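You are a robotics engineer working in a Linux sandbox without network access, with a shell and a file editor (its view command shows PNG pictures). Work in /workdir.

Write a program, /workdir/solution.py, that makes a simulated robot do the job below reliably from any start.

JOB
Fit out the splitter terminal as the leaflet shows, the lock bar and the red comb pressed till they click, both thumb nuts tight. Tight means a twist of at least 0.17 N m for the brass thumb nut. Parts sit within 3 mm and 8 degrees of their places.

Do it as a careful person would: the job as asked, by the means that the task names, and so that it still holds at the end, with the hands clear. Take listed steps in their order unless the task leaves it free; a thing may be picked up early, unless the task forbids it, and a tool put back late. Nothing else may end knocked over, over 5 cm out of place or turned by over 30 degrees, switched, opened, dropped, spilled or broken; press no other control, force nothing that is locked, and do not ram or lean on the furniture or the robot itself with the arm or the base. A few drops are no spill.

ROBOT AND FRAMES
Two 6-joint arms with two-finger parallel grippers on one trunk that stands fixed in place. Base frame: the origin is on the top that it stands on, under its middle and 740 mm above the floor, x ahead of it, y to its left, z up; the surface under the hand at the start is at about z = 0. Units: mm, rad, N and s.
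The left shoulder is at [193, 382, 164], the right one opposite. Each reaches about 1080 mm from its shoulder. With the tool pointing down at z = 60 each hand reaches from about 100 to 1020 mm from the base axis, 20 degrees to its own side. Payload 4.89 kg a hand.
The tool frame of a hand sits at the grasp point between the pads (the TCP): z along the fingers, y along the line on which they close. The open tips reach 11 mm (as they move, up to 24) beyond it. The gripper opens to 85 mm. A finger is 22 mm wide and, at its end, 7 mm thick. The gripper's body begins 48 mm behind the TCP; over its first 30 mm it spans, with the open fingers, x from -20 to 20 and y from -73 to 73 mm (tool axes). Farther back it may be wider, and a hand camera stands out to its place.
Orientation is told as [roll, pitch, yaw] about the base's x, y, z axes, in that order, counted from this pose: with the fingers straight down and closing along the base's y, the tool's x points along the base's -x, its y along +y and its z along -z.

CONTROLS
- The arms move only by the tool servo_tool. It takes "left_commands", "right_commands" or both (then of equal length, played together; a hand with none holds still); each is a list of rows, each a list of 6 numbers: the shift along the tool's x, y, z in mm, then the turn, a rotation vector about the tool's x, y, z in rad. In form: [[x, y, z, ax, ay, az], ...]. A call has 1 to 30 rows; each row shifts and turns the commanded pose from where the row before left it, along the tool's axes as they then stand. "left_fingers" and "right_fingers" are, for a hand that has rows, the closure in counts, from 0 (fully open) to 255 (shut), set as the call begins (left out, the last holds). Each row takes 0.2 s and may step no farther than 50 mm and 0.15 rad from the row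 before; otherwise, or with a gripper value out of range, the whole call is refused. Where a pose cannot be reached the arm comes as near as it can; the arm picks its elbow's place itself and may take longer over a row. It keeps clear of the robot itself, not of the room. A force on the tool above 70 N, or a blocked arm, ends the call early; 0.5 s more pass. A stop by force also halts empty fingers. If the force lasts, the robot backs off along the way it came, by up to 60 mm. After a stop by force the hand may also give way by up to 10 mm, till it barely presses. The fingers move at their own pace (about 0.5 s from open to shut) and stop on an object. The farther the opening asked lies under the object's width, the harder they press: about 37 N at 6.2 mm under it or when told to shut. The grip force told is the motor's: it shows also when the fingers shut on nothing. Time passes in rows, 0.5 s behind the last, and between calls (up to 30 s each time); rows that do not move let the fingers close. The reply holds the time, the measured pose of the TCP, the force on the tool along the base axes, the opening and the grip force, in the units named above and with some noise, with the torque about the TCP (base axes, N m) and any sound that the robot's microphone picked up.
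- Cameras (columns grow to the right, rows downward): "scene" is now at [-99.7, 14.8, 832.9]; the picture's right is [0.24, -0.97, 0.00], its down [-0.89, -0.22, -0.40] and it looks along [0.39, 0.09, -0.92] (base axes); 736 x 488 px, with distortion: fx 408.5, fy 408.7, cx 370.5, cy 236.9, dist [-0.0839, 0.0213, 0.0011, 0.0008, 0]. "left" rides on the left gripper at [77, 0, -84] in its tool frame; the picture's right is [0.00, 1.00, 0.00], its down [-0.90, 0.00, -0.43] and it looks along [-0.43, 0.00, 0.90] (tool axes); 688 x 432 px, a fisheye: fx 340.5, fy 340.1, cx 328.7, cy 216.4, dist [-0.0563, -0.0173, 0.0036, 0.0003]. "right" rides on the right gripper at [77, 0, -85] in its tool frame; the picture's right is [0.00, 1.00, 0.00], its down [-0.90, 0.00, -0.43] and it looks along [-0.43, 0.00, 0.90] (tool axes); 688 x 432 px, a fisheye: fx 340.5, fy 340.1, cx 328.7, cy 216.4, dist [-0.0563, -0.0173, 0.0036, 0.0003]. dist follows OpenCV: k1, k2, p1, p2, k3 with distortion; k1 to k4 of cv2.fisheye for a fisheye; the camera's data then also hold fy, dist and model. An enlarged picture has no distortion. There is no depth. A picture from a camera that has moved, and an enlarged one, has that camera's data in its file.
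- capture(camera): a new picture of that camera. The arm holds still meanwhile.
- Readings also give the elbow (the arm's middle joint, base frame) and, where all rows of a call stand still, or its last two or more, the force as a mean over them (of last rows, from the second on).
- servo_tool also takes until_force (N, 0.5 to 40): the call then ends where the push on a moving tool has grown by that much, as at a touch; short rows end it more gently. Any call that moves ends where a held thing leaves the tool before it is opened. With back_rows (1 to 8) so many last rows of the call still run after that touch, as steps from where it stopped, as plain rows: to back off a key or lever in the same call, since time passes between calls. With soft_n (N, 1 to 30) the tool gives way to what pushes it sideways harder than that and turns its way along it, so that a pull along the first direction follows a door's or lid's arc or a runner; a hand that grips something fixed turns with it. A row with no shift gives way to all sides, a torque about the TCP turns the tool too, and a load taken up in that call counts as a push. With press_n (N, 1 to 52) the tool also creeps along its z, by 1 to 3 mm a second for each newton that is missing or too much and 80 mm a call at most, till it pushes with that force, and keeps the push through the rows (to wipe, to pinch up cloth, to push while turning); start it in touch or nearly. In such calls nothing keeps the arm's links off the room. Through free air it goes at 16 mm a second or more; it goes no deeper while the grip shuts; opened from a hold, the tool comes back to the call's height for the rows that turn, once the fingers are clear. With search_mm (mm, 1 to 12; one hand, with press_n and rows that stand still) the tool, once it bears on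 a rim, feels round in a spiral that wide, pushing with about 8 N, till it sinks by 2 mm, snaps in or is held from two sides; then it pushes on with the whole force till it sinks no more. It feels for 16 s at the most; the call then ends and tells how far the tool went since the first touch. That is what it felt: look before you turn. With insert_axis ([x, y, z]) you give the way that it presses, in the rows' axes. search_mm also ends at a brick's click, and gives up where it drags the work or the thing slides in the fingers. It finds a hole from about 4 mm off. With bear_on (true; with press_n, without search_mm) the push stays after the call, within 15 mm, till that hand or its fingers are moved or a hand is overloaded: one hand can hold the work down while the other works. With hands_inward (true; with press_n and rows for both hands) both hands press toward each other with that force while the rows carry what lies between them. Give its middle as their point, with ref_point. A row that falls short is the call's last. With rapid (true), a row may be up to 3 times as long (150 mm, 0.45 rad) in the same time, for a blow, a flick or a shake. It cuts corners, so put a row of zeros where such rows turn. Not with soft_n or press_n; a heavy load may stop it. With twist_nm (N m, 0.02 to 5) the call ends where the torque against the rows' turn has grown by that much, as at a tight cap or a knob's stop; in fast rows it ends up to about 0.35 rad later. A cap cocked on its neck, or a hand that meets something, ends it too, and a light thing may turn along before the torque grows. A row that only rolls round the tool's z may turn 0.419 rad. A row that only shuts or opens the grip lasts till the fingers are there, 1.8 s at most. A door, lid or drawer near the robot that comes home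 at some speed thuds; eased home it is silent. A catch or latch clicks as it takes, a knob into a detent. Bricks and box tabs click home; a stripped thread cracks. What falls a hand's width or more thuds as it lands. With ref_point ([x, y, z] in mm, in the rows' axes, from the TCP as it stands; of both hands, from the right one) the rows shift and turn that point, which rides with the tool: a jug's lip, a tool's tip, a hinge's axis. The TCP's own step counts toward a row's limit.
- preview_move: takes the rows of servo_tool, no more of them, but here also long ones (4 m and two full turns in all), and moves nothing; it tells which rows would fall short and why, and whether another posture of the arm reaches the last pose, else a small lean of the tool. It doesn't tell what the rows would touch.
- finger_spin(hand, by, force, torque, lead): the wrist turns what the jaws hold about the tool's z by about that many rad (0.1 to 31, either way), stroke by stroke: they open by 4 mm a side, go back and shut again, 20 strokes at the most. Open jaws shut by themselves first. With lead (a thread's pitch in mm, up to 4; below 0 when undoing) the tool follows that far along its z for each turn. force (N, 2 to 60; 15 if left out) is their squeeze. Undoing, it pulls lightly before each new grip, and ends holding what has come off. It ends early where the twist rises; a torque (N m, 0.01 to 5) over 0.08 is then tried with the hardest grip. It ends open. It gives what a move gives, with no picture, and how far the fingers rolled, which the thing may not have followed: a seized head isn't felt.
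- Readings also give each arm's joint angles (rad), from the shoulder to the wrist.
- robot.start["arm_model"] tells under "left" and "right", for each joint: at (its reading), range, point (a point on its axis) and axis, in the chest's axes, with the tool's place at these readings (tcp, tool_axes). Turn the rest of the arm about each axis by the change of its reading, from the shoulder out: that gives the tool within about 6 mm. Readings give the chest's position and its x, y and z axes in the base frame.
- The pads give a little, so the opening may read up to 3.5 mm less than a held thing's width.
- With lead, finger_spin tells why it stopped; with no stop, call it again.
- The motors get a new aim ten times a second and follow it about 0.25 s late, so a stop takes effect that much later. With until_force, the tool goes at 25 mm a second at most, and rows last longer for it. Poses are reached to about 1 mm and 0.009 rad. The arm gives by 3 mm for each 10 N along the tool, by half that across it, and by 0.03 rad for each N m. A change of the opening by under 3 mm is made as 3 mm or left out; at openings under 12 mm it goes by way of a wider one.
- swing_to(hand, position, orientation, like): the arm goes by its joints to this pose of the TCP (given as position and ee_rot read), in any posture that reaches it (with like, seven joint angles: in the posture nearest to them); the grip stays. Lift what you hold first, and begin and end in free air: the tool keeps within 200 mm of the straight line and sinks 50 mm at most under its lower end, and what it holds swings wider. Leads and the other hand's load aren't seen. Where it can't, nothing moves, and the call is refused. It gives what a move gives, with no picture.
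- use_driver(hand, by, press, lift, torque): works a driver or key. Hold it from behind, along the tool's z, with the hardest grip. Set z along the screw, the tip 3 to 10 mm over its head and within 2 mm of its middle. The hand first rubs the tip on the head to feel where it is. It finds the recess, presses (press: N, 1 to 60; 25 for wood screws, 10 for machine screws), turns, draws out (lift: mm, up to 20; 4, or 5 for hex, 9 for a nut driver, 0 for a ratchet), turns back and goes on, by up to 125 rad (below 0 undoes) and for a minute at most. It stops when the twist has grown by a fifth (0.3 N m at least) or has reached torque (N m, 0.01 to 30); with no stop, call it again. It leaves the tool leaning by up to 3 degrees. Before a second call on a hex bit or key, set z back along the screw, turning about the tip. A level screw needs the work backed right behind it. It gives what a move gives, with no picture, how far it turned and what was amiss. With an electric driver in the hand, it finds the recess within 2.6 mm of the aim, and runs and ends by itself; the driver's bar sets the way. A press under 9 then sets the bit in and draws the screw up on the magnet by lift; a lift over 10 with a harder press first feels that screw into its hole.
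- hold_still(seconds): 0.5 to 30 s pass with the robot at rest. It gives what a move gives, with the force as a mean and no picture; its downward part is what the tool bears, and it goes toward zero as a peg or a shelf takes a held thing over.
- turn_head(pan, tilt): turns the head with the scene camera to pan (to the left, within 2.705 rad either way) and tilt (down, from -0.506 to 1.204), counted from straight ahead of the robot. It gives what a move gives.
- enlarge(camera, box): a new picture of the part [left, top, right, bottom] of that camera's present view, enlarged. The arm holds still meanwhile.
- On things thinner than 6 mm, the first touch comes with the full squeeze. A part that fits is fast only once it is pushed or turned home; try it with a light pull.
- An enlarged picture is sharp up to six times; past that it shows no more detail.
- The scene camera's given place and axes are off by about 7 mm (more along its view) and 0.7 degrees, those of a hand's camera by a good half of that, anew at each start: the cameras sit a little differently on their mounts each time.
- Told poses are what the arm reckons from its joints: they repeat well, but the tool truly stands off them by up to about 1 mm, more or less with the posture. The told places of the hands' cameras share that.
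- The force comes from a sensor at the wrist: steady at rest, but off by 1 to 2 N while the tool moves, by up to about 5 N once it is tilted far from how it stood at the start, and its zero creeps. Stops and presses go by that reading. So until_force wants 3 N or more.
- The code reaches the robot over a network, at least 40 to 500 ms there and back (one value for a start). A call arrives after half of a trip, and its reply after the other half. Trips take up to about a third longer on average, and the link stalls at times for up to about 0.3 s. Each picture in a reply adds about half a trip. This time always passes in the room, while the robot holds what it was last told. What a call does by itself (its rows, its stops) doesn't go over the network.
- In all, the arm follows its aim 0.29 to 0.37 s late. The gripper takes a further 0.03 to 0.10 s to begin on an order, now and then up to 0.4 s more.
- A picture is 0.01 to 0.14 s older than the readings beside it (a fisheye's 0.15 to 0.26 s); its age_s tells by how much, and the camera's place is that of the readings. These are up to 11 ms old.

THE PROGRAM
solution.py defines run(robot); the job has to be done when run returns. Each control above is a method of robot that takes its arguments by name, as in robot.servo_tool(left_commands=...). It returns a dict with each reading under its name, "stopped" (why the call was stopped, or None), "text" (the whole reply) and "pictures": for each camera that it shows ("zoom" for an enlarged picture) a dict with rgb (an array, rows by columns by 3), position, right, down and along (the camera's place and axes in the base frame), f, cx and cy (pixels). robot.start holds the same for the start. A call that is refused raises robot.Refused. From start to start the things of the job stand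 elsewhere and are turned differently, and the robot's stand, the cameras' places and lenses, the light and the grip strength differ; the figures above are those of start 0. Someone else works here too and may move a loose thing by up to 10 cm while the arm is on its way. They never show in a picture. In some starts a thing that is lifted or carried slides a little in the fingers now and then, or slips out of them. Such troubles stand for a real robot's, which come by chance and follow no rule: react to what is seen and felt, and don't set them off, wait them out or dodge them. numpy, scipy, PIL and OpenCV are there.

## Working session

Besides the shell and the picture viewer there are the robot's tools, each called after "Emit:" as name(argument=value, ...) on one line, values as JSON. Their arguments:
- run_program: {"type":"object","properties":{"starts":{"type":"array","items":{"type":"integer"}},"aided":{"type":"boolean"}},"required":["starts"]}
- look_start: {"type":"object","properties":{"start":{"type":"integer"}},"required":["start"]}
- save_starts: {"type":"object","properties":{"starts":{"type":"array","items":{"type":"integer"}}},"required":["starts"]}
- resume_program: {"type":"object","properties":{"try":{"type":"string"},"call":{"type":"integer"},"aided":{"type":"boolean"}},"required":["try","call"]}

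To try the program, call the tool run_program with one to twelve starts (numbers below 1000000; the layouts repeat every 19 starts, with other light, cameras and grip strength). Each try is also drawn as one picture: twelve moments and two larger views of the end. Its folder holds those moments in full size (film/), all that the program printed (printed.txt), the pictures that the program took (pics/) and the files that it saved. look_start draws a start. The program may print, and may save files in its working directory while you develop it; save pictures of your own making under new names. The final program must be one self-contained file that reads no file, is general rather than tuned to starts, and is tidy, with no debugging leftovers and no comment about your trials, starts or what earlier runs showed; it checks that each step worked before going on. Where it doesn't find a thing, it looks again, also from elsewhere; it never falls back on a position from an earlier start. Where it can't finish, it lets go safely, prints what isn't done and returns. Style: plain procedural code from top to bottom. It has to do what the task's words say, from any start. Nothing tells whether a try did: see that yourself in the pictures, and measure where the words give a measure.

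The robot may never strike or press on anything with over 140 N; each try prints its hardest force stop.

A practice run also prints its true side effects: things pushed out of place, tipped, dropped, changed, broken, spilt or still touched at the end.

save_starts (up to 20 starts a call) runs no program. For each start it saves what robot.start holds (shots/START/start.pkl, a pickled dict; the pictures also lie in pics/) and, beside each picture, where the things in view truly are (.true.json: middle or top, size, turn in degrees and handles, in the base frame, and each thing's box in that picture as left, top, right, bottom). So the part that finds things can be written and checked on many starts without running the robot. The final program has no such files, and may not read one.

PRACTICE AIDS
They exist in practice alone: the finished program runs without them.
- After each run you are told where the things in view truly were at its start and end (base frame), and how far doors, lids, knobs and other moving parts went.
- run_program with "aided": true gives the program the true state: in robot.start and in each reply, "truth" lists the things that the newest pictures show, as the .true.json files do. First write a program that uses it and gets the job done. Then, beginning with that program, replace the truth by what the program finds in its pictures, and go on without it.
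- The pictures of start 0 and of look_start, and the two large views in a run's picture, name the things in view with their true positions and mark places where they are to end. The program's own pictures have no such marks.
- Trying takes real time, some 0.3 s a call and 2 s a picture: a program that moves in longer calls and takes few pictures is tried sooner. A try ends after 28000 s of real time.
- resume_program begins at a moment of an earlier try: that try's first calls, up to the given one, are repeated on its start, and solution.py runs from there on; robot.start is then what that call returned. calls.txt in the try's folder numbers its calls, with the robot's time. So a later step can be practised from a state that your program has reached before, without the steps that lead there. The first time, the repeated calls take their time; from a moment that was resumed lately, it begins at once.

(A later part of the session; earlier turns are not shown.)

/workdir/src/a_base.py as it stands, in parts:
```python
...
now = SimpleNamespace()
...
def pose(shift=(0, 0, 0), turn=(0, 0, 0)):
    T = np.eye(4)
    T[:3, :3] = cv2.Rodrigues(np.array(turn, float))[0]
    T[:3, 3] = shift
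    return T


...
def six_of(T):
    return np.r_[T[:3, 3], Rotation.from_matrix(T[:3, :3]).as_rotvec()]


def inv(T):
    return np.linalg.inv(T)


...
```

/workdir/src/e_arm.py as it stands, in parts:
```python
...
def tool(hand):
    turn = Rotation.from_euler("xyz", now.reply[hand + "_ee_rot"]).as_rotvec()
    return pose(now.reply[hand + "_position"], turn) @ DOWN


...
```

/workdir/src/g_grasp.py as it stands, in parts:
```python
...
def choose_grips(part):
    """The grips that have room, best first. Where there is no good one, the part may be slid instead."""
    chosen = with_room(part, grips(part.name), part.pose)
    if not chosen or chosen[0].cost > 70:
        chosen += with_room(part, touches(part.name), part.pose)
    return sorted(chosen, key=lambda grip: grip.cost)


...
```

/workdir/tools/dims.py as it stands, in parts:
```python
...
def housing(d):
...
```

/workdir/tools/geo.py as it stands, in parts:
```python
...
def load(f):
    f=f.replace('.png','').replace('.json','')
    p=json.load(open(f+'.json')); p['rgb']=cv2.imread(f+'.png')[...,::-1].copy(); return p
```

```bash
cd /workdir && cat src/h_fetch.py src/i_seat.py dbg.py exp.py
```

```text
# ---------------------------------------------------------------- taking a part

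def lower(hand, goal, force=6, step=3):
    """Go straight to the goal, but stop at a touch. Returns how far over the goal the tool is."""
    straight(hand, goal, step, until_force=force)
    return tool(hand)[2, 3] - goal[2, 3]


def holding():
    """Whether the part that was gripped is still between the fingers."""
    return now.held is not None and abs(opening(now.held.hand) - now.held.width + 1) < 3.5


def let_go(hand, width, rise=HOVER):
    servo(hand, STILL, width)
    now.held = None
    straight(hand, raised(tool(hand), rise))


def look_closely(part, hand):
    """From over the part: is it there? Its place and those of its neighbours are corrected."""
    reach = max(KINDS[part.name].size[0] + 20, 100)
    view, area = snap(hand, part.pose, slab(reach, 100, 0, 20)), area_round(part.pose, reach + 30, reach + 30)
    T = settle(part.name, dict(view, screens=view["screens"] + [(SHELL, now.housing)]), part.pose, 8, 0.1)
    quality = confirmed(part.name, view, T)
    seen = note_parts(scan(view, area, now.wanted) + [(quality, part.name, T)] * int(quality > 0.55), 0.7)
    show("look", view, [(KINDS[p.name], p.pose) for p in seen])  # DEV
    log("look", part.name, quality, part.quality)  # DEV
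    if any(p is part for p in seen):
        return True
    now.parts = [p for p in now.parts if p is not part]
    now.ghosts.append(part)
    now.last_seen = part.pose
    if part.name in missing():
        note_parts(scan(view, area, [part.name], False), 0.55)
    return False


def close_reaches(view, T):
    reach = max(3.0, 0.8 * zoom(view, T))
    return reach, reach, 0.6 * reach, 3, 2.5


def fit_load(view, starts, radius, sigma):
    """The held part near one of these poses: how well the picture agrees, and its pose in the tool frame."""
    name, T = now.held.name, tool(now.held.hand)
    model, reaches = KINDS[name].near, close_reaches(view, T)
    sigma = (*sigma, 0.005 * KINDS[name].turns + 1e-4)
    there = fit(model, view, search(model, view, [T @ start for start in starts], radius, 0.5), sigma, reaches)
    if name == "lock bar" and radius[0] > 2:
        there = fit(model, view, along_bar(view, there, 24), sigma, reaches)
    return agreement(model, view, there, 2), inv(T) @ there


def sight_grip():
    """Measure how the part sits in the fingers while it still stands where it lay."""
    held = now.held
    x, y, z = KINDS[held.name].size
    view = snap(held.hand, tool(held.hand) @ held.pose, slab(x + 45, y + 45, 0, z))
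    quality, seen = fit_load(view, [held.pose], (6, 1.5), (2, 0.7, 0.4, 0.003, 0.003))
    log("  grip", six_of(inv(held.pose) @ seen) * np.repeat((1, 1000), 3), quality)  # DEV
    show("grip", view, [(KINDS[held.name].near, tool(held.hand) @ seen)])  # DEV
    if quality > 0.25:
        held.pose = held.gripped = seen


def take(part, grip):
    """Come down on the part, grip it and lift it. Returns whether the hand holds it."""
    hand, lying = grip.hand, flat(*part.pose[:2, 3], 0, yaw_of(part.pose))
    goal = lying @ grip.tool
    straight(hand, goal @ flat(z=-25), width=grip.open, rest=1)
    short = lower(hand, on_grid(hand, goal), 8, 5)
    if short < 2:
        straight(hand, on_grid(hand, goal), rest=1)
        servo(hand, STILL, grip.width - 7)
        off = six_of(inv(goal) @ tool(hand)) * (1, 0, 1, 0, 1, 0)
        held = inv(grip.tool @ twist(off))
        if not KINDS[part.name].turns:
            held = held @ flat(yaw=yaw_of(grip.tool @ DOWN))
        now.held = SimpleNamespace(name=part.name, hand=hand, pose=held, gripped=held, width=grip.width)
        log("take", part.name, hand, grip.plain, "short", short, "width", opening(hand), now.reply[hand + "_grip_force"], force(hand))  # DEV
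        if holding() and grip.plain:
            sight_grip()
        if holding() and not straight(hand, raised(tool(hand), HOVER), 16) and holding():
            return True
    log("take failed", part.name, short, opening(hand), now.reply["stopped"])  # DEV
    let_go(hand, grip.open)
    return False


def put_down(part, grip, place):
    """Carry the held part to a place on the bench and leave it there."""
    hand, goal = grip.hand, place @ grip.tool
    if travel(hand, raised(goal, HOVER)) and not straight(hand, raised(goal, 24)):
        lower(hand, raised(goal, -3), 4)
        log("put down", place[:2, 3], tool(hand)[2, 3] - goal[2, 3], now.reply["stopped"])  # DEV
        part.pose = place
    let_go(hand, grip.open)
    return part.pose is place


def put_aside():
    """Free the hand: a part that it still holds goes back on the bench."""
    held, hand = now.held, now.held.hand
    straight(hand, raised(tool(hand), max(0, HOVER + 4 - (tool(hand) @ held.pose)[2, 3])), 10)
    part = SimpleNamespace(name=held.name, pose=tool(hand) @ held.pose, quality=1)
    grip = SimpleNamespace(hand=hand, tool=inv(held.gripped), open=held.width + 14)
    place = staging_place(part, grip) if holding() else None
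    if place is None:
        let_go(hand, grip.open, 0)
    else:
        now.parts.append(part)
        put_down(part, grip, place)


def slide(part, touch, place):
    """Set the shut fingers on the part and slide it to that place."""
    hand, goal = touch.hand, part.pose @ touch.tool
    straight(hand, raised(goal, 8), width=0, rest=1)
    touched = abs(lower(hand, raised(goal, -5), 4, 2) - 5) < 3.5
    if touched:
        straight(hand, raised(tool(hand), -2))
        log("slide", tool(hand)[2, 3] - goal[2, 3], force(hand), part.pose[:2, 3], place[:2, 3])  # DEV
        straight(hand, place @ inv(part.pose) @ tool(hand), 5, until_force=15)
        part.pose = flat(*(tool(hand) @ inv(touch.tool))[:2, 3], 0, yaw_of(part.pose))
        log("slid", force(hand), now.reply["stopped"])  # DEV
    straight(hand, raised(tool(hand), HOVER))
    return touched


def fetch(part, grip):
    """One go at a part: take it, or else move it to where it can be taken plainly. Returns False at a hitch."""
    hand, before = grip.hand, part.pose
    if not (rest(other(hand)) and travel(hand, before @ grip.tool @ flat(z=-HOVER), grip.open)):
        log("no way", part.name, now.reply["stopped"])  # DEV
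        return False
    servo(hand, STILL)
    if not look_closely(part, hand):
        log("not there", part.name, before[:2, 3])  # DEV
        return True
    near = [g for g in choose_grips(part) if g.hand == hand and g.plain >= grip.plain and bool(g.width) == bool(grip.width)
            and near_pose(tool(hand) @ flat(z=HOVER), part.pose @ g.tool, 12, 0.2)]
    if not near:
        log("moved", part.name, before[:2, 3], part.pose[:2, 3])  # DEV
        return apart(before, part.pose) > 3
    grip = near[0]
    if grip.plain:
        return take(part, grip)
    place = staging_place(part, grip) if grip.width else sliding_place(part, grip)
    if place is None:
        log("no place", part.name)  # DEV
        return False
    return take(part, grip) and put_down(part, grip, place) if grip.width else slide(part, grip, place)


def pick_up(name):
    """Get a part of that kind into a hand, gripped plainly. Returns whether that worked."""
    for _ in range(16):
        if not any(p.name == name for p in now.parts):
            survey()
            hunt(name)
        options = [(grip, p) for p in now.parts if p.name == name for grip in choose_grips(p)[:1]]
        if not options:
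            return False
        grip, part = min(options, key=lambda option: option[0].cost - 10 * option[1].quality)
        if not fetch(part, grip):
            now.failed.append((grip.hand, part.pose @ grip.tool))
        if now.held:
            now.parts = [p for p in now.parts if p is not part]
            return True
    return False

# ---------------------------------------------------------------- seating a part

def seat(name, x, y, z, entry):
    """A part's place in the housing, and how far over it the part meets its guides."""
    return SimpleNamespace(name=name, pose=flat(x, y, z, np.pi / 2), entry=entry)


STEPS = ([seat("green adapter", -83, y, 14.1, 10.4) for y in (105, 63, 21, -21)]
         + [seat("blue adapter", -83, y, 14.1, 10.4) for y in (-63, -105)]
         + [seat("lock bar", -83, 0, 24, 9.3)]
         + [seat("grommet", 63.5, y, 14.3, 16.7) for y in (45, -45)]
         + [seat("drum", 0, y, 4.2, 12.6) for y in (105, -105)]
         + [seat("splitter", 0, 0, 4.2, 6.6)]
         + [seat("spacer", 0, y, 4.2, 49.7) for y in (58, -58)]
         + [seat("cassette", 0, 0, 22.2, 31.7), seat("comb", 0, 0, 24.2, 4.7), seat("cover", 0, 0, 33.2, 20.7)]
         + [seat("thumb nut", 0, y, 35.7, 18.2) for y in (58, -58)])
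# How far over its seat a part may rest before it is pressed or screwed home.
PROUD = {"lock bar": 3.5, "comb": 3.5, "thumb nut": 10}
TORQUE = 0.25


def sight_load(view):
    """The held part's pose in the tool frame, or None: as it was gripped, or slid down, or along."""
    gripped, notch = now.held.gripped, 1 / max(25, KINDS[now.held.name].size[0])
    slid = [gripped @ pose((0, 0, z), (0, k * notch, 0)) for z in np.arange(-9, 3.1, 0.75) for k in (0, -1, 1, -2, 2, -4, 4)]
    guesses = [(0, fit_load(view, [gripped], (0, 0), (0.5, 0.5, 0.3, 0.003, 0.003))),
               (0.05, fit_load(view, slid[::7], (0, 1), (0.3, 0.5, 1.5, 0.003, 0.005))),
               (0.12, fit_load(view, [gripped], (8, 1.5), (2, 0.7, 0.4, 0.003, 0.003))),
               (0.16, fit_load(view, slid, (2, 1), (1, 0.5, 1.5, 0.003, 0.02)))]
    _, (quality, seen) = max(guesses, key=lambda g: g[1][0] - g[0] - 0.06 * max(0, (inv(gripped) @ g[1][1])[2, 3]))
    log("  load", six_of(inv(gripped) @ seen) * np.repeat((1, 1000), 3), quality, *[(six_of(inv(gripped) @ g[1])[[0, 2, 4]] * (1, 1, 1000)).round(1).tolist() + [round(float(g[0]), 2)] for _, g in guesses])  # DEV
    return seen if quality > 0.3 else None


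def sight_seat(view, step):
    """The step's seat as this picture has it. Parts in the housing and in the hand hide some of it."""
    H = now.housing
    screens = [(KINDS[done.name], H @ done.pose) for done in now.done if done.name != "cover"]
    load = [(KINDS[now.held.name], tool(now.held.hand) @ now.held.pose)] if now.held else []
    centre = H @ flat(*step.pose[:3, 3])
    x = adjust(HOUSING, [dict(view, screens=view["screens"] + screens + load)],
               lambda v, x: inv(v["eye"]) @ centre @ twist(x) @ inv(centre) @ H,
               (1, 1, 0.7, 0.002, 0.002, 0.004), 1.5 * np.array(close_reaches(view, centre)) - (0, 0, 0, 1.5, 1.25))
    place = centre @ twist(x) @ inv(centre) @ H @ step.pose
    log("  seat", x * np.repeat((1, 1000), 3))  # DEV
    if step.name == "comb":
        tray = fit(KINDS["cassette"], dict(view, screens=view["screens"] + load), place @ flat(z=-2),
                   (1, 1, 0.3, 0.002, 0.002, 0.01), close_reaches(view, place))
        place = tray @ flat(z=2)
    return place


def view_of_seat(hand, step):
    x, y, _ = KINDS[step.name].size + 45
    return snap(hand, now.housing @ step.pose, slab(x, y, 0, step.entry + 20))


def sits_right(hand, step):
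    """Whether a picture from over the seat shows the part in it."""
    kind, view = KINDS[step.name], view_of_seat(hand, step)
    place = sight_seat(view, step)
    view = dict(view, screens=view["screens"] + [(HOUSING, place @ inv(step.pose))])
    there = fit(kind.near, view, search(kind.near, view, [place], 1.5, 0.5),
                (1, 1, 1, 0.01, 0.01, 0.01 * kind.turns + 1e-4), close_reaches(view, place))
    show("seated", view, [(kind.near, there)])  # DEV
    log("  seated", six_of(inv(place) @ there) * np.repeat((1, 1000), 3), agreement(kind.near, view, there, 2))  # DEV
    return agreement(kind.near, view, there, 2) > 0.3


def press_home(hand, step):
    """Press the part down with the shut fingers, harder each time. Returns whether it clicked."""
    place, height = now.housing @ step.pose, KINDS[step.name].size[2] + tip_depth(0)
    turn = np.pi * round(yaw_of(inv(place) @ tool(hand) @ DOWN) / np.pi)
    for x in (0, 110, -110, 0) if step.name == "lock bar" else (0, 0):
        goal = place @ flat(x, 0, height, turn) @ DOWN
        straight(hand, raised(goal, 18), width=0, rest=2)
        short = lower(hand, raised(goal, -3), 5) - 3
        log("touch", x, short)  # DEV
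        if short < PROUD[step.name] + 1:
            for depth in (7, 5, 4):         # the arm gives by 3 mm for each 10 N
                stopped = servo(hand, [[0, 0, 1, 0, 0, 0]] * depth + STILL * 2)
                log("press", tool(hand)[2, 3] - goal[2, 3], force(hand), now.heard)  # DEV
                if stopped or now.heard:
                    break
            servo(hand, [[0, 0, -6, 0, 0, 0]] * 4)
        straight(hand, raised(goal, 18))
        if now.heard:
            break
    straight(hand, raised(goal, HOVER - 20))
    return bool(now.heard)


def screw_down(hand):
    """Run the nut down its stud till the twist reaches TORQUE, twice over. Returns whether it did."""
    tight, start = 0, tool(hand)
    for _ in range(7):
        stopped = call("finger_spin", hand=hand, by=31, force=15, torque=TORQUE, lead=1.0)["stopped"]
        log("spin", tool(hand)[:3, 3] - start[:3, 3], stopped, now.reply["fingers rolled"], now.reply["strokes"])  # DEV
        tight = tight + 1 if stopped and "torque asked" in stopped else 0
        if tight == 2:
            return start[2, 3] - tool(hand)[2, 3] > 3
    return False


def lead_in(step):
    """Bring the held part to its seat and lower it into its guides. Returns the tool's goal, or None."""
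    held, hand = now.held, now.held.hand
    flips = [F for F in (np.eye(4), flat(yaw=np.pi))
             if room_around(hand, (now.housing @ step.pose @ F @ inv(held.pose))[None], hand_balls(held.width)) > 0]
    if not flips:
        return None
    flip = min(flips, key=lambda F: abs((step.pose @ F @ inv(held.pose) @ flat(80))[1, 3]))
    goal = now.housing @ step.pose @ flip @ inv(held.pose)
    if not travel(hand, raised(goal, HOVER + 4 - step.pose[2, 3])):
        return None
    for attempt in range(4):
        if straight(hand, raised(goal, step.entry + 6), 10, rest=2) or not holding():
            return None
        view = view_of_seat(hand, step)
        seen = sight_load(view)
        show("load", view, [(KINDS[step.name].near, tool(hand) @ (held.pose if seen is None else seen))])  # DEV
        if seen is None:
            return None
        held.pose = seen
        goal = sight_seat(view, step) @ flip @ inv(held.pose)
        straight(hand, on_grid(hand, raised(goal, step.entry + 3), held.pose[:3, 3]), rest=2)
        miss = six_of(inv(raised(goal @ held.pose, step.entry + 3)) @ tool(hand) @ held.pose) * np.repeat((1, 1000), 3)  # DEV
        lower(hand, raised(tool(hand), -round(step.entry + 6)), 10 + 3 * attempt, 2)
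        short = tool(hand)[2, 3] - goal[2, 3]
        log("insert", step.name, "miss", miss[[0, 1, 5]], "short", short, force(hand), now.reply["stopped"])  # DEV
        if attempt and PROUD.get(step.name, 2.5) <= short < step.entry + 3 and holding():
            servo(hand, STILL * 3, press_n=12, search_mm=3)
            short = tool(hand)[2, 3] - goal[2, 3]
            log("search", short, (tool(hand) - goal)[:2, 3], now.reply["stopped"])  # DEV
        if short < PROUD.get(step.name, 2.5) and holding():
            return goal
    return None


def fit_part(step):
    """Fetch the step's part, seat it and check it. Returns whether that worked."""
    for _ in range(4):
        if not pick_up(step.name):
            return False
        hand, width = now.held.hand, now.held.width
        now.heard = False
        goal = lead_in(step)
        if goal is None:
            log("LEAD-IN FAILED", now.reply["stopped"], opening(hand))  # DEV
            put_aside()
            continue
        home = step.name != "thumb nut" or screw_down(hand)
        let_go(hand, width + (4 if step.name == "comb" else 8), HOVER + 10 - step.pose[2, 3])
        if step.name in ("lock bar", "comb"):
            home = press_home(hand, step)
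            servo(hand, STILL, width + 14)
        return sits_right(hand, step) and home
    return False


def start_up(robot):
    now.robot, now.reply, now.held, now.parts, now.done, now.heard = robot, robot.start, None, [], [], False
    now.ghosts, now.failed, now.last_seen = [], [], flat(300)
    now.wanted = [step.name for step in STEPS]
    now.mount = {camera: np.eye(4) for camera in ("left", "right", "scene")}
    now.on_tool = {hand: inv(tool(hand)) @ told_pose(robot.start["pictures"][hand]) for hand in SIDES}
    now.wide = {camera: as_view(robot.start["pictures"][camera], camera) for camera in now.mount}

import pickle,os
np.set_printoptions(precision=2,suppress=True,linewidth=190)
DBG=SimpleNamespace(n=0,calls=0,lines=[])
def fmt(a): return '%.2f'%a if isinstance(a,float) else ' '.join(str(a).split()).replace('[ ','[').replace(": the force on the tool changed by as much as was asked; the commanded pose now lies on the row's line, as far along as the tool got",'')
def log(*a):
    with open('log.txt','a') as f: f.write('%d %.0f '%(DBG.calls,now.reply['time_s'])+' '.join(map(fmt,a))+"\n")
def force(hand): return np.array(now.reply[hand+'_force'])
def keep(v,tag): pickle.dump({k:x for k,x in v.items() if not isinstance(k,tuple)},open(tag+'.pkl','wb'))
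def show(tag,view,items):
    DBG.n+=1;im=(255*(view['rgb'][...,::-1]/255.)**.6).astype(np.uint8).copy()
    for model,T in items:
        o=edge_matches(model,view,T,5,5)
        if o:
            for (u,v),d,w in zip(o.uv-o.off[:,None]*o.normal,o.off,o.weight): cv2.circle(im,(int(u*16),int(v*16)),14,(0,255,0) if abs(d)<2 and w>.1 else (0,0,255),-1,cv2.LINE_AA,4)
    cv2.imwrite('d%03d_%s.jpg'%(DBG.calls,tag),im);keep(dict(view,items=[T for m,T in items],tools={h:tool(h) for h in SIDES}),'d%03d_%s'%(DBG.calls,tag))
_call=call
def call(control,**arguments):
    DBG.calls+=1;r=_call(control,**arguments)
    if 'heard' in r['text'] or 'sound' in r['text']: log('  TEXT',[l for l in r['text'].split('\n') if 'heard' in l or 'sound' in l])
    if r['stopped'] and 'as much as was asked' not in r['text'] and control!='finger_spin': log('  STOP',[l for l in r['text'].split('\n') if l.startswith('stopped')])
    with open('texts.txt','a') as f: f.write('#%d %s %s\n%s\n'%(DBG.calls,control,{k:(v if 'commands' not in k else (len(v),np.sum(v,0))) for k,v in arguments.items()},r['text']))
    return r
def checkpoint():
    pickle.dump({k:v for k,v in vars(now).items() if k not in('robot',)},open('cp%03d.pk'%DBG.calls,'wb'));log('CHECKPOINT')
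def restore(robot,path):
    vars(now).update(pickle.load(open(path,'rb')));now.robot=robot;now.reply={**now.reply,**robot.start};DBG.calls=int(path[-6:-3])
RESUME=''
def run(robot):
    if RESUME: restore(robot,RESUME)
    else:
        start_up(robot);set_up();survey()
        log([(p.name[:7],round(p.quality*100)) for p in now.parts]);checkpoint()
    for step in STEPS[len(now.done):]:
        if not fit_part(step): log('FAILED',step.name);print('FAILED',len(now.done),step.name);break
        now.done.append(step);now.wanted.remove(step.name);checkpoint()
    else: print('DONE')
```

```bash
cd /workdir && for f in tools/ed.py tools/lg.py tools/dl.py tools/d16.py tools/d9.py tools/dev.py tools/truth.py tools/pm.py; do echo "## $f"; cat $f; done; nproc; df -h /workdir | tail -1
```

```text
## tools/ed.py
def sub(f,a,b):
    f='/workdir/src/'+f if '/' not in f else f
    s=open(f).read(); assert s.count(a)==1,(f,s.count(a),a); open(f,'w').write(s.replace(a,b))
def redef(f,name,new):
    import re
    f='/workdir/src/'+f if '/' not in f else f
    s=open(f).read(); m=re.search(r'^def %s\(.*?(?=^\n\n\S|\Z)'%name,s,re.S|re.M); assert m,name
    open(f,'w').write(s[:m.start()]+new.strip('\n')+'\n'+s[m.end():])
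## tools/lg.py
import sys,glob,re,numpy as np
def nums(s): return [float(x) for x in re.findall(r'-?\d+\.?\d*(?:e-?\d+)?',s)]
for a in sys.argv[1:]:
  for d in sorted(glob.glob('/workdir/runs/'+a+'*')):
    L=open(d+'/log.txt').read().split('\n');last='';print('==',d.split('/')[-1],L[-2][:12])
    for l in L:
        w=l.split(' ',2)
        if len(w)<3: continue
        t=w[2].strip();k=t.split()[0];show=True;v=nums(t)
        if k in('CHECKPOINT','slid','touch','spin','calibrated') or t.startswith('put down'): show=False
        if k=='calibrated': show=v[0]<4 or v[-1]>2.5
        if k=='take' and 'failed' not in t: show=False;last=t.split(' left')[0].split(' right')[0][5:]
        if k=='look': show=0.1<v[0]<.38 and v[1]<.6
        if k=='grip': show=v[6]<.26 or abs(v[0])>2 or abs(v[1])>1.2;t='grip %.1f %.1f q%.2f %s'%(v[0],v[1],v[6],last)
        if k=='load': show=v[6]<.45 or max(map(abs,v[:3]))>1.2 or abs(v[4])>15;t='load %s q%.2f %s | '%(np.round([v[0],v[1],v[2],v[4]],1),v[6],last)+t.split(' [',2)[2].replace(' ','')
        if k=='seat': show=max(map(abs,v[:3]))>1.6
        if k=='seated': show=v[6]<.5 or max(map(abs,v[:3]))>1.8;t='seated %s q%.2f %s'%(np.round(v[:3],1),v[6],last)
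        if k=='insert': s=float(t.split('short ')[1].split()[0]);show=s>(10 if 'nut' in t else 3.5 if 'bar' in t or 'comb' in t else 1.5);t=t.split(' stopped')[0]
        if k=='press': show='True' in t and v[3]>40
        if k=='TEXT': show='snap' not in t
        if k=='spin': show='None' not in t and 'torque asked' not in t
        if t.startswith("[('"):
            q=re.findall(r"\('([a-z ]+)', (\d+)",t);t='found %d '%len(q)+' '.join(n+b for n,b in q if int(b)<60)
        if k=='STOP' and 'sank' in t: show=False
        if show: print(w[0],t.replace('; the commanded pose is now the measured one','').replace('stopped in ','').replace(' hand): ',') ')[:150])
## tools/dl.py
from dev import *
G=src('abcdefghi');globals().update({k:v for k,v in G.items() if not k.startswith('__')})
def state(run,n=None):
    d=glob.glob(f'/workdir/runs/{run:03d}_*')[0] if isinstance(run,int) else '/workdir/runs/'+run
    cps=sorted(glob.glob(d+'/cp*.pk'));cp=[c for c in cps if n is None or int(os.path.basename(c)[2:-3])<=n][-1]
    vars(now).update(pickle.load(open(cp,'rb')));return d
def view(d,n,tag): return pickle.load(open(f'{d}/d{n:03d}_{tag}.pkl','rb'))
## tools/d16.py
from dl import *
def why(part):
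    for label,ways in (('grips',grips(part.name)),('touch',touches(part.name))):
        for hand in SIDES:
            best=[]
            for wide in sorted({w.open for w in ways}):
                poses=np.array([part.pose@w.tool for w in ways if w.open==wide]);b=hand_balls(wide)
                best+=list(zip(room_around(hand,poses,b),clearance(poses,b,obstacles(part))))
            best=np.array(best);k=np.minimum(best[:,0],best[:,1]-1).argmax()
            print('   ',label,hand,'best both',best[k],'max room',best[:,0].max().round(1),'max gap',best[:,1].max().round(1))
if __name__=='__main__':
  ims=[]
  for run,name,at in [('027_start37','lock bar',None),('027_start34','comb',None),('027_start35','grommet',(75,24,125)),('027_start36','spacer',(170,-402,0)),('027_start30','comb',None),('027_start31','grommet',None)]:
    d=state(run);ps=[p for p in now.parts if p.name==name]
    if at: ps=[SimpleNamespace(name=name,pose=flat(at[0],at[1],0,np.radians(at[2])),quality=1)];now.parts=[p for p in now.parts if p.name!=name]
    print(run,now.housing[:2,3])
    for p in ps: print('  ',p.name,p.pose[:2,3],round(yaw_of(p.pose),2),round(p.quality,2));why(p)
## tools/d9.py
from dev import *
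from truth import truth
from d1 import nm
G=src('abcdefg');globals().update({k:v for k,v in G.items() if not k.startswith('__')})
HL=pickle.load(open('../meas/HL.pk','rb'));n=0
for st in range(19):
    H=HL[st][0].copy();H[2,3]=0;now.housing=H;now.reply={'head pan, tilt':(0,1.2)}
    d=glob.glob(f'/workdir/runs/01[23]_start{st}')
    if d: now.housing=H=pickle.load(open(d[0]+'/state.pk','rb'))[0];L=find_leaflet(pickle.load(open(d[0]+'/mid.pkl','rb')))
    else: L=H@flat(165,-5)
    set_furniture(L)
    now.parts=[SimpleNamespace(name=nm(t['name'])[0],pose=flat(*t['centre'][:2],0,np.radians(t['yaw']))) for t in truth(st) if nm(t['name'])]
    for p in now.parts:
        c=choose_grips(p);n+=1
        if not c or not c[0].plain or c[0].cost>12:
            print(st,p.name,p.pose[:2,3],six_of(inv(H)@p.pose)[[0,1,5]],len(c),*( (c[0].hand,c[0].plain,c[0].width,c[0].open,round(c[0].cost),c[0].tool[:3,3].round(),round(np.arccos(-c[0].tool[2,2]),2)) if c else ()))
print(n)
## tools/dev.py
import sys,glob,pickle,json,time,os
def src(*names):
    g={}
    for f in sorted(glob.glob('/workdir/src/*.py')):
        if not names or os.path.basename(f)[0] in names[0]: exec(compile(open(f).read(),f,'exec'),g)
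    return g
import numpy as np,cv2
np.set_printoptions(precision=2,suppress=True,linewidth=170)
def loadpic(f):
    f=f.replace('.png','').replace('.json','')
    p=json.load(open(f+'.json')); p['rgb']=cv2.imread(f+'.png')[...,::-1].copy(); return p
def canvas(view,g=.6,sc=1):
    im=(255*(view['rgb'][...,::-1]/255.)**g).astype(np.uint8); return cv2.resize(im,None,fx=sc,fy=sc,interpolation=cv2.INTER_CUBIC)
def paint(G,im,model,view,T,sc=1,within=1.2):
    o=G['edge_matches'](model,view,T,2.5*within,4)
    if not o: return im
    for (u,v),d,w in zip(o.uv-o.off[:,None]*o.normal,o.off,o.weight): cv2.circle(im,(int(((u+.5)*sc-.5)*16),int(((v+.5)*sc-.5)*16)),12,(0,255,0) if abs(d)<within and w>.1 else (0,0,255),-1,cv2.LINE_AA,4)
    return im
def sheet(ims,cols,name,size=None):
    if size: ims=[cv2.resize(i,(size,int(size*i.shape[0]/i.shape[1])),interpolation=cv2.INTER_AREA) for i in ims]
    h=max(i.shape[0] for i in ims);w=max(i.shape[1] for i in ims);M=np.zeros((h*((len(ims)+cols-1)//cols),w*cols,3),np.uint8)
    for k,i in enumerate(ims): M[h*(k//cols):h*(k//cols)+i.shape[0],w*(k%cols):w*(k%cols)+i.shape[1]]=i
    cv2.imwrite(name,M)
def label(im,t,at=(3,14),c=(0,255,255)): cv2.putText(im,str(t),(int(at[0]),int(at[1])),0,.45,c,1,cv2.LINE_AA); return im
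## tools/truth.py
import json
def truth(s):
    T={}
    for c in ['scene','left','right']:
        for t in json.load(open(f'/workdir/shots/{s}/pics/000_{c}.true.json'))['things']:
            T[(t['name'],tuple(t['centre']))]=t
    return [T[k] for k in sorted(T)]
## tools/pm.py
import sys,pickle,numpy as np,cv2
out=sys.argv[1];cols=int(sys.argv[2]);size=int(sys.argv[3]);g=float(sys.argv[4])
ims=[]
for f in sys.argv[5:]:
    im=pickle.load(open(f,'rb'))['rgb'][...,::-1] if f.endswith('pkl') else cv2.imread(f)
    im=(255*(im/255.)**g).astype(np.uint8); im=cv2.resize(im,(size,int(size*im.shape[0]/im.shape[1])),interpolation=cv2.INTER_AREA)
    cv2.putText(im,f.split('/')[-1][:-4],(3,14),0,.5,(0,255,255),1); ims.append(im)
h=max(i.shape[0] for i in ims); M=np.zeros((h*((len(ims)+cols-1)//cols),size*cols,3),np.uint8)
for k,i in enumerate(ims): M[h*(k//cols):h*(k//cols)+i.shape[0],size*(k%cols):size*(k%cols+1)]=i
cv2.imwrite(out,M)
2
/dev/vda        252G  7.0G   75G   9% /
```

```bash
cd /workdir && ls runs | tail -22; ls runs/027_start29 | tail -30; python tools/lg.py 027_start29 027_start30 027_start31 | cut -c1-170
```

```text
022_start20
022_start21
022_start22
023_start19
024_start19
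025_start19
026_start23
026_start24
026_start25
026_start26
026_start27
026_start28
027_start25
027_start29
027_start30
027_start31
027_start32
027_start33
027_start34
027_start35
027_start36
027_start37
d457_hunt.pkl
d460_hunt.jpg
d460_hunt.pkl
d464_hunt.jpg
d464_hunt.pkl
d468_hunt.jpg
d468_hunt.pkl
d472_hunt.jpg
d472_hunt.pkl
d476_hunt.jpg
d476_hunt.pkl
d480_hunt.jpg
d480_hunt.pkl
d483_hunt.jpg
d483_hunt.pkl
d487_hunt.jpg
d487_hunt.pkl
d490_hunt.jpg
d490_hunt.pkl
d493_hunt.jpg
d493_hunt.pkl
d496_hunt.jpg
d496_hunt.pkl
film
film.png
log.txt
pics
printed.txt
solution.py
texts.txt
== 027_start29 496 1002 FAI
38 by edges {'drum', 'splitter'}
38 found 19 cover56
321 take failed spacer 0.40 8.60 None
326 not there spacer [181.15 -322.07]
412 load [-1.4 -0.7 -0.  -0. ] q0.57 cover | -0.2,-0.0,-0.1,0.25][-0.1,-5.0,-0.0,0.49][-1.4,-0.0,-0.0,0.57][-0.1,-5.0,0.2,0.48]
414 STOP ['row 4 (right) the held thing left the tool']
414 insert cover miss [-0.26 -0.81 1.77] short 18.63 [0.6 0.2 -1. ]
415 LEAD-IN FAILED None 4.00
425 by edges {'cover'}
496 FAILED cover
== 027_start30 370 822 FAIL
38 found 19 cover57
105 insert green adapter miss [-0.22 0.07 1.3 ] short 9.47 [-0.1 -0.4 1. ]
109 insert green adapter miss [-0.15 -0.53 3.2 ] short 9.21 [-0.4 -0.7 1.2]
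110 search -0.69 [-0.02 -0.96] row 3 (right) it sank and bears again, or is held from two sides
142 STOP ['row 11 (right) the held thing left the tool']
142 LEAD-IN FAILED row 11 (right) the held thing left the tool 20.00
227 insert grommet miss [-0.58 0.36 -2.6 ] short 11.56 [0.2 -0.2 -0.9]
307 not there spacer [351.1 -217.56]
360 STOP ['row 7 (right) the held thing left the tool']
360 LEAD-IN FAILED row 7 (right) the held thing left the tool 16.10
370 by edges {'comb'}
370 FAILED comb
== 027_start31 259 445 FAIL
38 by edges {'drum'}
38 found 19 cover59
249 STOP ['row 15 (left) the held thing left the tool']
249 LEAD-IN FAILED row 15 (left) the held thing left the tool 6.40
259 by edges {'grommet'}
259 FAILED grommet
```

View /workdir/start0/pics/000_scene.png

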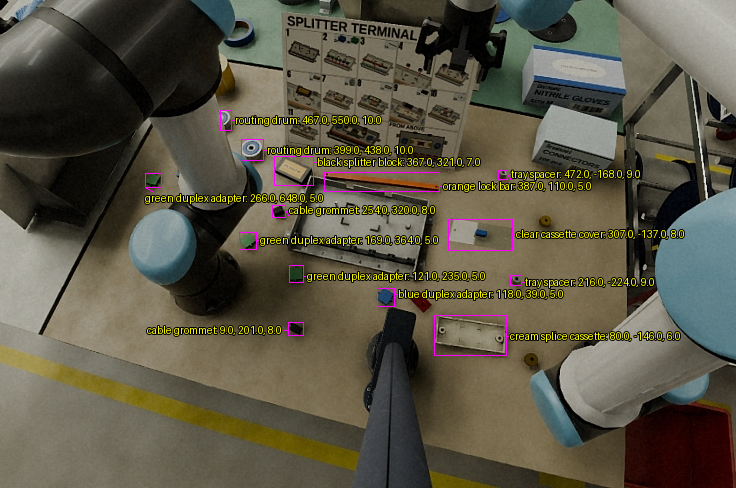

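```bash
cd /workdir && grep -l preview runs/*/solution.py | head; head -c 1500 runs/007*/printed.txt; echo; grep -n "preview" -B3 -A12 runs/008*/solution.py | tail -60; cat runs/027_start29/calls.txt | head -5
```

```text
runs/007_start1/solution.py
runs/008_start0/solution.py
left 2.1 [420. 300. 200.] err [-0.3  0.5 -0.1] [-4. -2. -2.] F [0.0, -1.0, 0.0] 85.3 None
right 4.6 [ 400. -500.  300.] err [ 0.2  0.1 -0.9] [ 0. -3.  0.] F [0.4, 0.0, -0.1] 85.3 None
{'stopped': None, 'text': 'every row is in reach', 'every row is in reach': '', 'pictures': {}} 0.24402832984924316
{'stopped': None, 'text': "left hand would fall short: row 2, 3 (row 2: the arm would meet the robot's body; short by 95.0 mm and 0.0 rad; no clear posture reaches the last pose from here)", 'left hand would fall short': "row 2, 3 (row 2: the arm would meet the robot's body; short by 95.0 mm and 0.0 rad; no clear posture reaches the last pose from here)", 'pictures': {}} 0.26955223083496094
{'stopped': None, 'text': "left hand would fall short: row 2, 3 (row 2: the arm would meet the robot's body; short by 34.0 mm and 0.0 rad; no clear posture reaches the last pose from here; it does with the tool turned by [-0.524, 0.0, 0.0] rad about the base axes)", 'left hand would fall short': "row 2, 3 (row 2: the arm would meet the robot's body; short by 34.0 mm and 0.0 rad; no clear posture reaches the last pose from here; it does with the tool turned by [-0.524, 0.0, 0.0] rad about the base axes)", 'pictures': {}} 0.5883979797363281
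{'stopped': None, 'text': 'left hand would fall short: row 3 (row 3: joint 6 at its end (1 is at the shoulder); short by 2.0 mm and 1.606 rad; another posture of the arm reaches the last pose)', 'left hand would fall short': 'row 3 (row 3: joint 6 at its end (1
84-        P=[*via,A];rows=[];c=S.cmd[h]
85-        for T in P: rows+=rows_to(c,T,4000,2);c=T
86-        k=len(rows); rows+=rows_to(A,B,np.linalg.norm(A[:3,3]-B[:3,3])/n+1e-6,9)
87:        t=robot.preview_move(**{h+'_commands':rows})['text']
88-        o='left' if h=='right' else 'right'
89-        log.append(dict(h=h,A=A,B=B,k=k,n=n,text=t,other=tool(S.r,o),q=S.r[o+'_joint angles'],w=S.r[h+'_gripper_width']))
90-    for fing in (0,150):
91-        go('left',down(430,250,200,0),fingers=fing)
92-        for i in range(110):
93-            az=rng.uniform(-1.8,.7);d=np.array([np.cos(az),np.sin(az)]);z=rng.choice([25,25,60,110]);yaw=rng.uniform(-2.9,2.9)+np.clip(az+.5,-.2,.2)
94-            t=rng.choice([0,0,.3,.55,.8]);la=az+rng.uniform(-.9,.9);l=t*np.array([np.cos(la),np.sin(la)])
95-            r0=330-t*100;A=leaned(*((60,420)+d*r0),z,yaw,*l);B=leaned(*((60,420)+d*(r0-192)),z,yaw,*l)
96-            probe('left',[leaned(*((60,420)+d*380),150,yaw/2,*l/2)],A,B)
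97-        for i in range(50):
98-            az=rng.uniform(-.9,1.4);d=np.array([np.cos(az),np.sin(az)]);z=rng.choice([25,25,60,110]);yaw=rng.uniform(-3.6,1.8)
99-            t=rng.choice([0,0,.3,.55]);la=az+rng.uniform(-.9,.9);l=t*np.array([np.cos(la),np.sin(la)])
1 2.7 s servo_tool
2 4.1 s servo_tool
3 7.7 s servo_tool
4 10.9 s servo_tool
5 12.3 s servo_tool
```

```bash
cd /workdir/tools && cat > d17.py <<'E'
from d16 import *
import re
seen={}
for d in sorted(glob.glob('/workdir/runs/02[1-9]_*')):
    st=int(d.split('start')[1]);cps=sorted(glob.glob(d+'/cp*.pk'))
    if cps and int(os.path.basename(cps[0])[2:-3])<60: seen[st%19]=(st,cps[0])
print(sorted(seen))
for lay,(st,cp) in sorted(seen.items()):
    vars(now).update(pickle.load(open(cp,'rb')));now.failed=[];now.ghosts=[]
    print('layout',lay,'start',st,len(now.parts),now.housing[:2,3])
    for p in now.parts:
        c=choose_grips(p)
        if not c or c[0].cost>25:
            print('   ',p.name,p.pose[:2,3],six_of(inv(now.housing)@p.pose)[[0,1,5]],len(c),*((c[0].hand,c[0].plain,c[0].width,c[0].open,round(c[0].cost),round(np.arccos(-c[0].tool[2,2]),2)) if c else ()))
E
time python d17.py
```

```text
[0, 1, 2, 3, 4, 5, 6, 7, 8, 9, 10, 11, 12, 13, 14, 15, 16, 17, 18]
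layout 0 start 19 19 [285.17 129.71]
    green adapter [203.38 508.46] [-81.51 378.81   2.64] 10 left False 27 41 29 0.6
    comb [127.45 -37.92] [-157.83 -167.52    0.95] 40 right False 40 54 27 0.15
    thumb nut [  56.6  -271.22] [-228.85 -400.76   -0.  ] 22 right False 24.8 38.8 27 0.45
    green adapter [169.09 363.92] [-115.9  234.3    0.9] 8 left False 34.4 48.4 36 0.6
layout 1 start 20 19 [ 335.29 -119.94]
    grommet [112.86 273.55] [-221.76  393.87    2.56] 12 right False 14 28 27 0.3
    blue adapter [559.12 364.91] [224.66 484.46  -0.27] 2 right False 27 35 43 0.6
    thumb nut [ 166.44 -368.34] [-169.27 -248.11   -0.  ] 16 right False 24.8 38.8 32 0.6
layout 2 start 21 18 [334.59 -20.23]
    cassette [ 190.98 -323.57] [-143.89 -303.2     1.96] 26 left False 56.0 70.0 26 0.0
    blue adapter [233.19 344.23] [-101.06  364.56    1.9 ] 34 left False 27 41 26 0.45
    green adapter [100.32  15.31] [-234.24   35.76    1.96] 24 left False 34.4 48.4 33 0.45
layout 3 start 22 18 [334.61 -69.79]
    comb [ 161.7  -342.76] [-172.73 -273.09    2.71] 10 left False 40 54 35 0.45
    green adapter [ 89.36 -38.5 ] [-245.27   31.13    2.34] 20 right False 27 41 28 0.3
layout 4 start 23 19 [335.69 -20.16]
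    grommet [202.86 426.68] [-133.78  446.56    1.81] 6 left False 24 38 32 0.45
layout 5 start 24 19 [334.74  30.07]
    splitter [564.19 263.72] [229.43 233.66   3.02] 15 left False 46 60 32 0.45
    grommet [235.75 417.84] [-99.01 387.77   2.82] 20 left False 14 28 26 0.45
    green adapter [199.46 141.91] [-135.28  111.84    2.74] 12 left False 27 35 29 0.15
    green adapter [104.84 254.21] [-229.92  224.14    0.69] 14 left False 34.4 48.4 30 0.45
layout 6 start 25 19 [334.67  30.37]
    green adapter [107.31 285.06] [-227.3   254.74    3.11] 8 right False 27 41 33 0.45
layout 7 start 26 19 [335.18 -20.06]
    green adapter [ 52.35 282.87] [-282.77  302.99   -1.16] 2 left False 27 41 30 0.6
    comb [ 565.7  -287.06] [ 230.47 -267.05   -2.94] 38 right False 0 0 82 0.32
    green adapter [147.78 318.1 ] [-187.33  338.2     0.63] 10 right False 34.4 48.4 32 0.3
layout 8 start 27 19 [335.1  -70.08]
    blue adapter [300.05 455.37] [-35.75 525.4    1.8 ] 20 right False 27 41 27 0.15
    blue adapter [257.33 335.66] [-78.3  405.64   0.42] 46 right False 27 41 26 0.15
    thumb nut [ 216.21 -436.04] [-118.41 -366.11    0.  ] 44 right False 24.8 38.8 26 0.45
layout 9 start 28 19 [ 334.63 -119.93]
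layout 10 start 29 19 [ 334.95 -120.36]
    blue adapter [186.49 296.8 ] [-149.56  416.76    0.36] 36 right False 34.4 48.4 28 0.15
    grommet [526.43 160.9 ] [190.74 281.76   0.68] 28 left False 24 38 32 0.3
    spacer [ 180.87 -321.03] [-153.55 -201.08    0.  ] 96 right False 16.0 30.0 26 0.45
layout 11 start 30 19 [335.63 -69.81]
    thumb nut [ 169.54 -361.5 ] [-165.43 -292.06    0.  ] 32 right False 24.8 38.8 31 0.6
    spacer [ 351.07 -217.6 ] [  15.77 -147.76    0.  ] 62 right False 0 0 77 0.25
layout 12 start 31 19 [ 335.56 -120.36]
    cassette [ 251.44 -407.11] [ -84.09 -286.76    1.54] 44 left False 56.0 70.0 32 0.3
    grommet [136.76 320.29] [-198.85  440.63    1.75] 6 left False 14 28 31 0.6
    splitter [284.53 386.53] [-51.08 506.89   0.72] 8 right False 46 60 26 0.15
    blue adapter [118.93 -31.22] [-216.64   89.12    0.55] 54 right False 27 41 26 0.3
    green adapter [ 81.11 236.44] [-254.49  356.78    0.29] 16 left False 34.4 48.4 27 0.3
layout 13 start 32 19 [ 335.05 -120.31]
    splitter [189.24 322.09] [-145.69  442.44    1.63] 52 right False 46 60 26 0.15
    blue adapter [84.86 71.39] [-250.14  191.77    2.51] 22 left False 34.4 48.4 26 0.15
layout 14 start 33 19 [334.82  80.02]
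    thumb nut [ 574.83 -244.93] [ 239.54 -325.29   -0.  ] 12 right False 24.8 38.8 28 0.3
    grommet [159.29 344.13] [-175.15  264.36    1.01] 8 left False 24 38 34 0.6
    green adapter [266.6  392.02] [-67.78 312.1   -2.81] 38 left False 27 41 25 0.3
    grommet [202.62 408.69] [-131.73  328.86    0.75] 12 left False 24 38 34 0.6
layout 15 start 34 19 [334.46 -70.34]
    cassette [ 227.82 -359.74] [-106.48 -289.46    1.3 ] 84 right False 56.0 70.0 26 0.3
    comb [ 630.3  -345.84] [ 296.   -275.34    3.1 ] 0
layout 16 start 35 19 [ 334.92 -119.88]
    cassette [ 213.07 -367.22] [-121.67 -247.42    1.31] 56 left False 56.0 70.0 29 0.15
    green adapter [279.23 396.67] [-56.05 516.51   1.91] 28 left False 27 41 27 0.45
    blue adapter [ 97.04 -43.89] [-237.93   75.83    0.43] 24 right False 34.4 48.4 29 0.3
    spacer [ 569.27 -440.19] [ 234.58 -320.14    0.  ] 29 right False 16.0 30.0 27 0.3
    grommet [ 354.54 -267.71] [  19.72 -147.82    0.01] 60 right False 0 0 77 0.25
layout 17 start 36 19 [335.19 -20.08]
    drum [112.98 286.09] [-223.27  305.4     0.  ] 38 left False 52.0 66.0 28 0.45
    spacer [ 211.82 -368.12] [-122.16 -348.47    0.  ] 82 right False 16.0 30.0 26 0.45
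    green adapter [187.59 378.99] [-148.98  398.56    1.27] 8 left False 34.4 48.4 34 0.6
layout 18 start 37 19 [ 335.13 -120.26]
    green adapter [224.09 410.72] [-110.05  531.19   -0.71] 16 left False 27 41 28 0.45
    cassette [ 230.11 -526.84] [-105.78 -406.38    0.6 ] 32 right False 56.0 70.0 26 0.3
    spacer [ 195.17 -356.71] [-140.39 -236.19   -0.  ] 66 right False 16.0 30.0 26 0.45
    lock bar [ 412.   -129.04] [76.85 -8.93  1.59] 0
real	1m58.186s
user	1m50.091s
sys	0m7.731s
```

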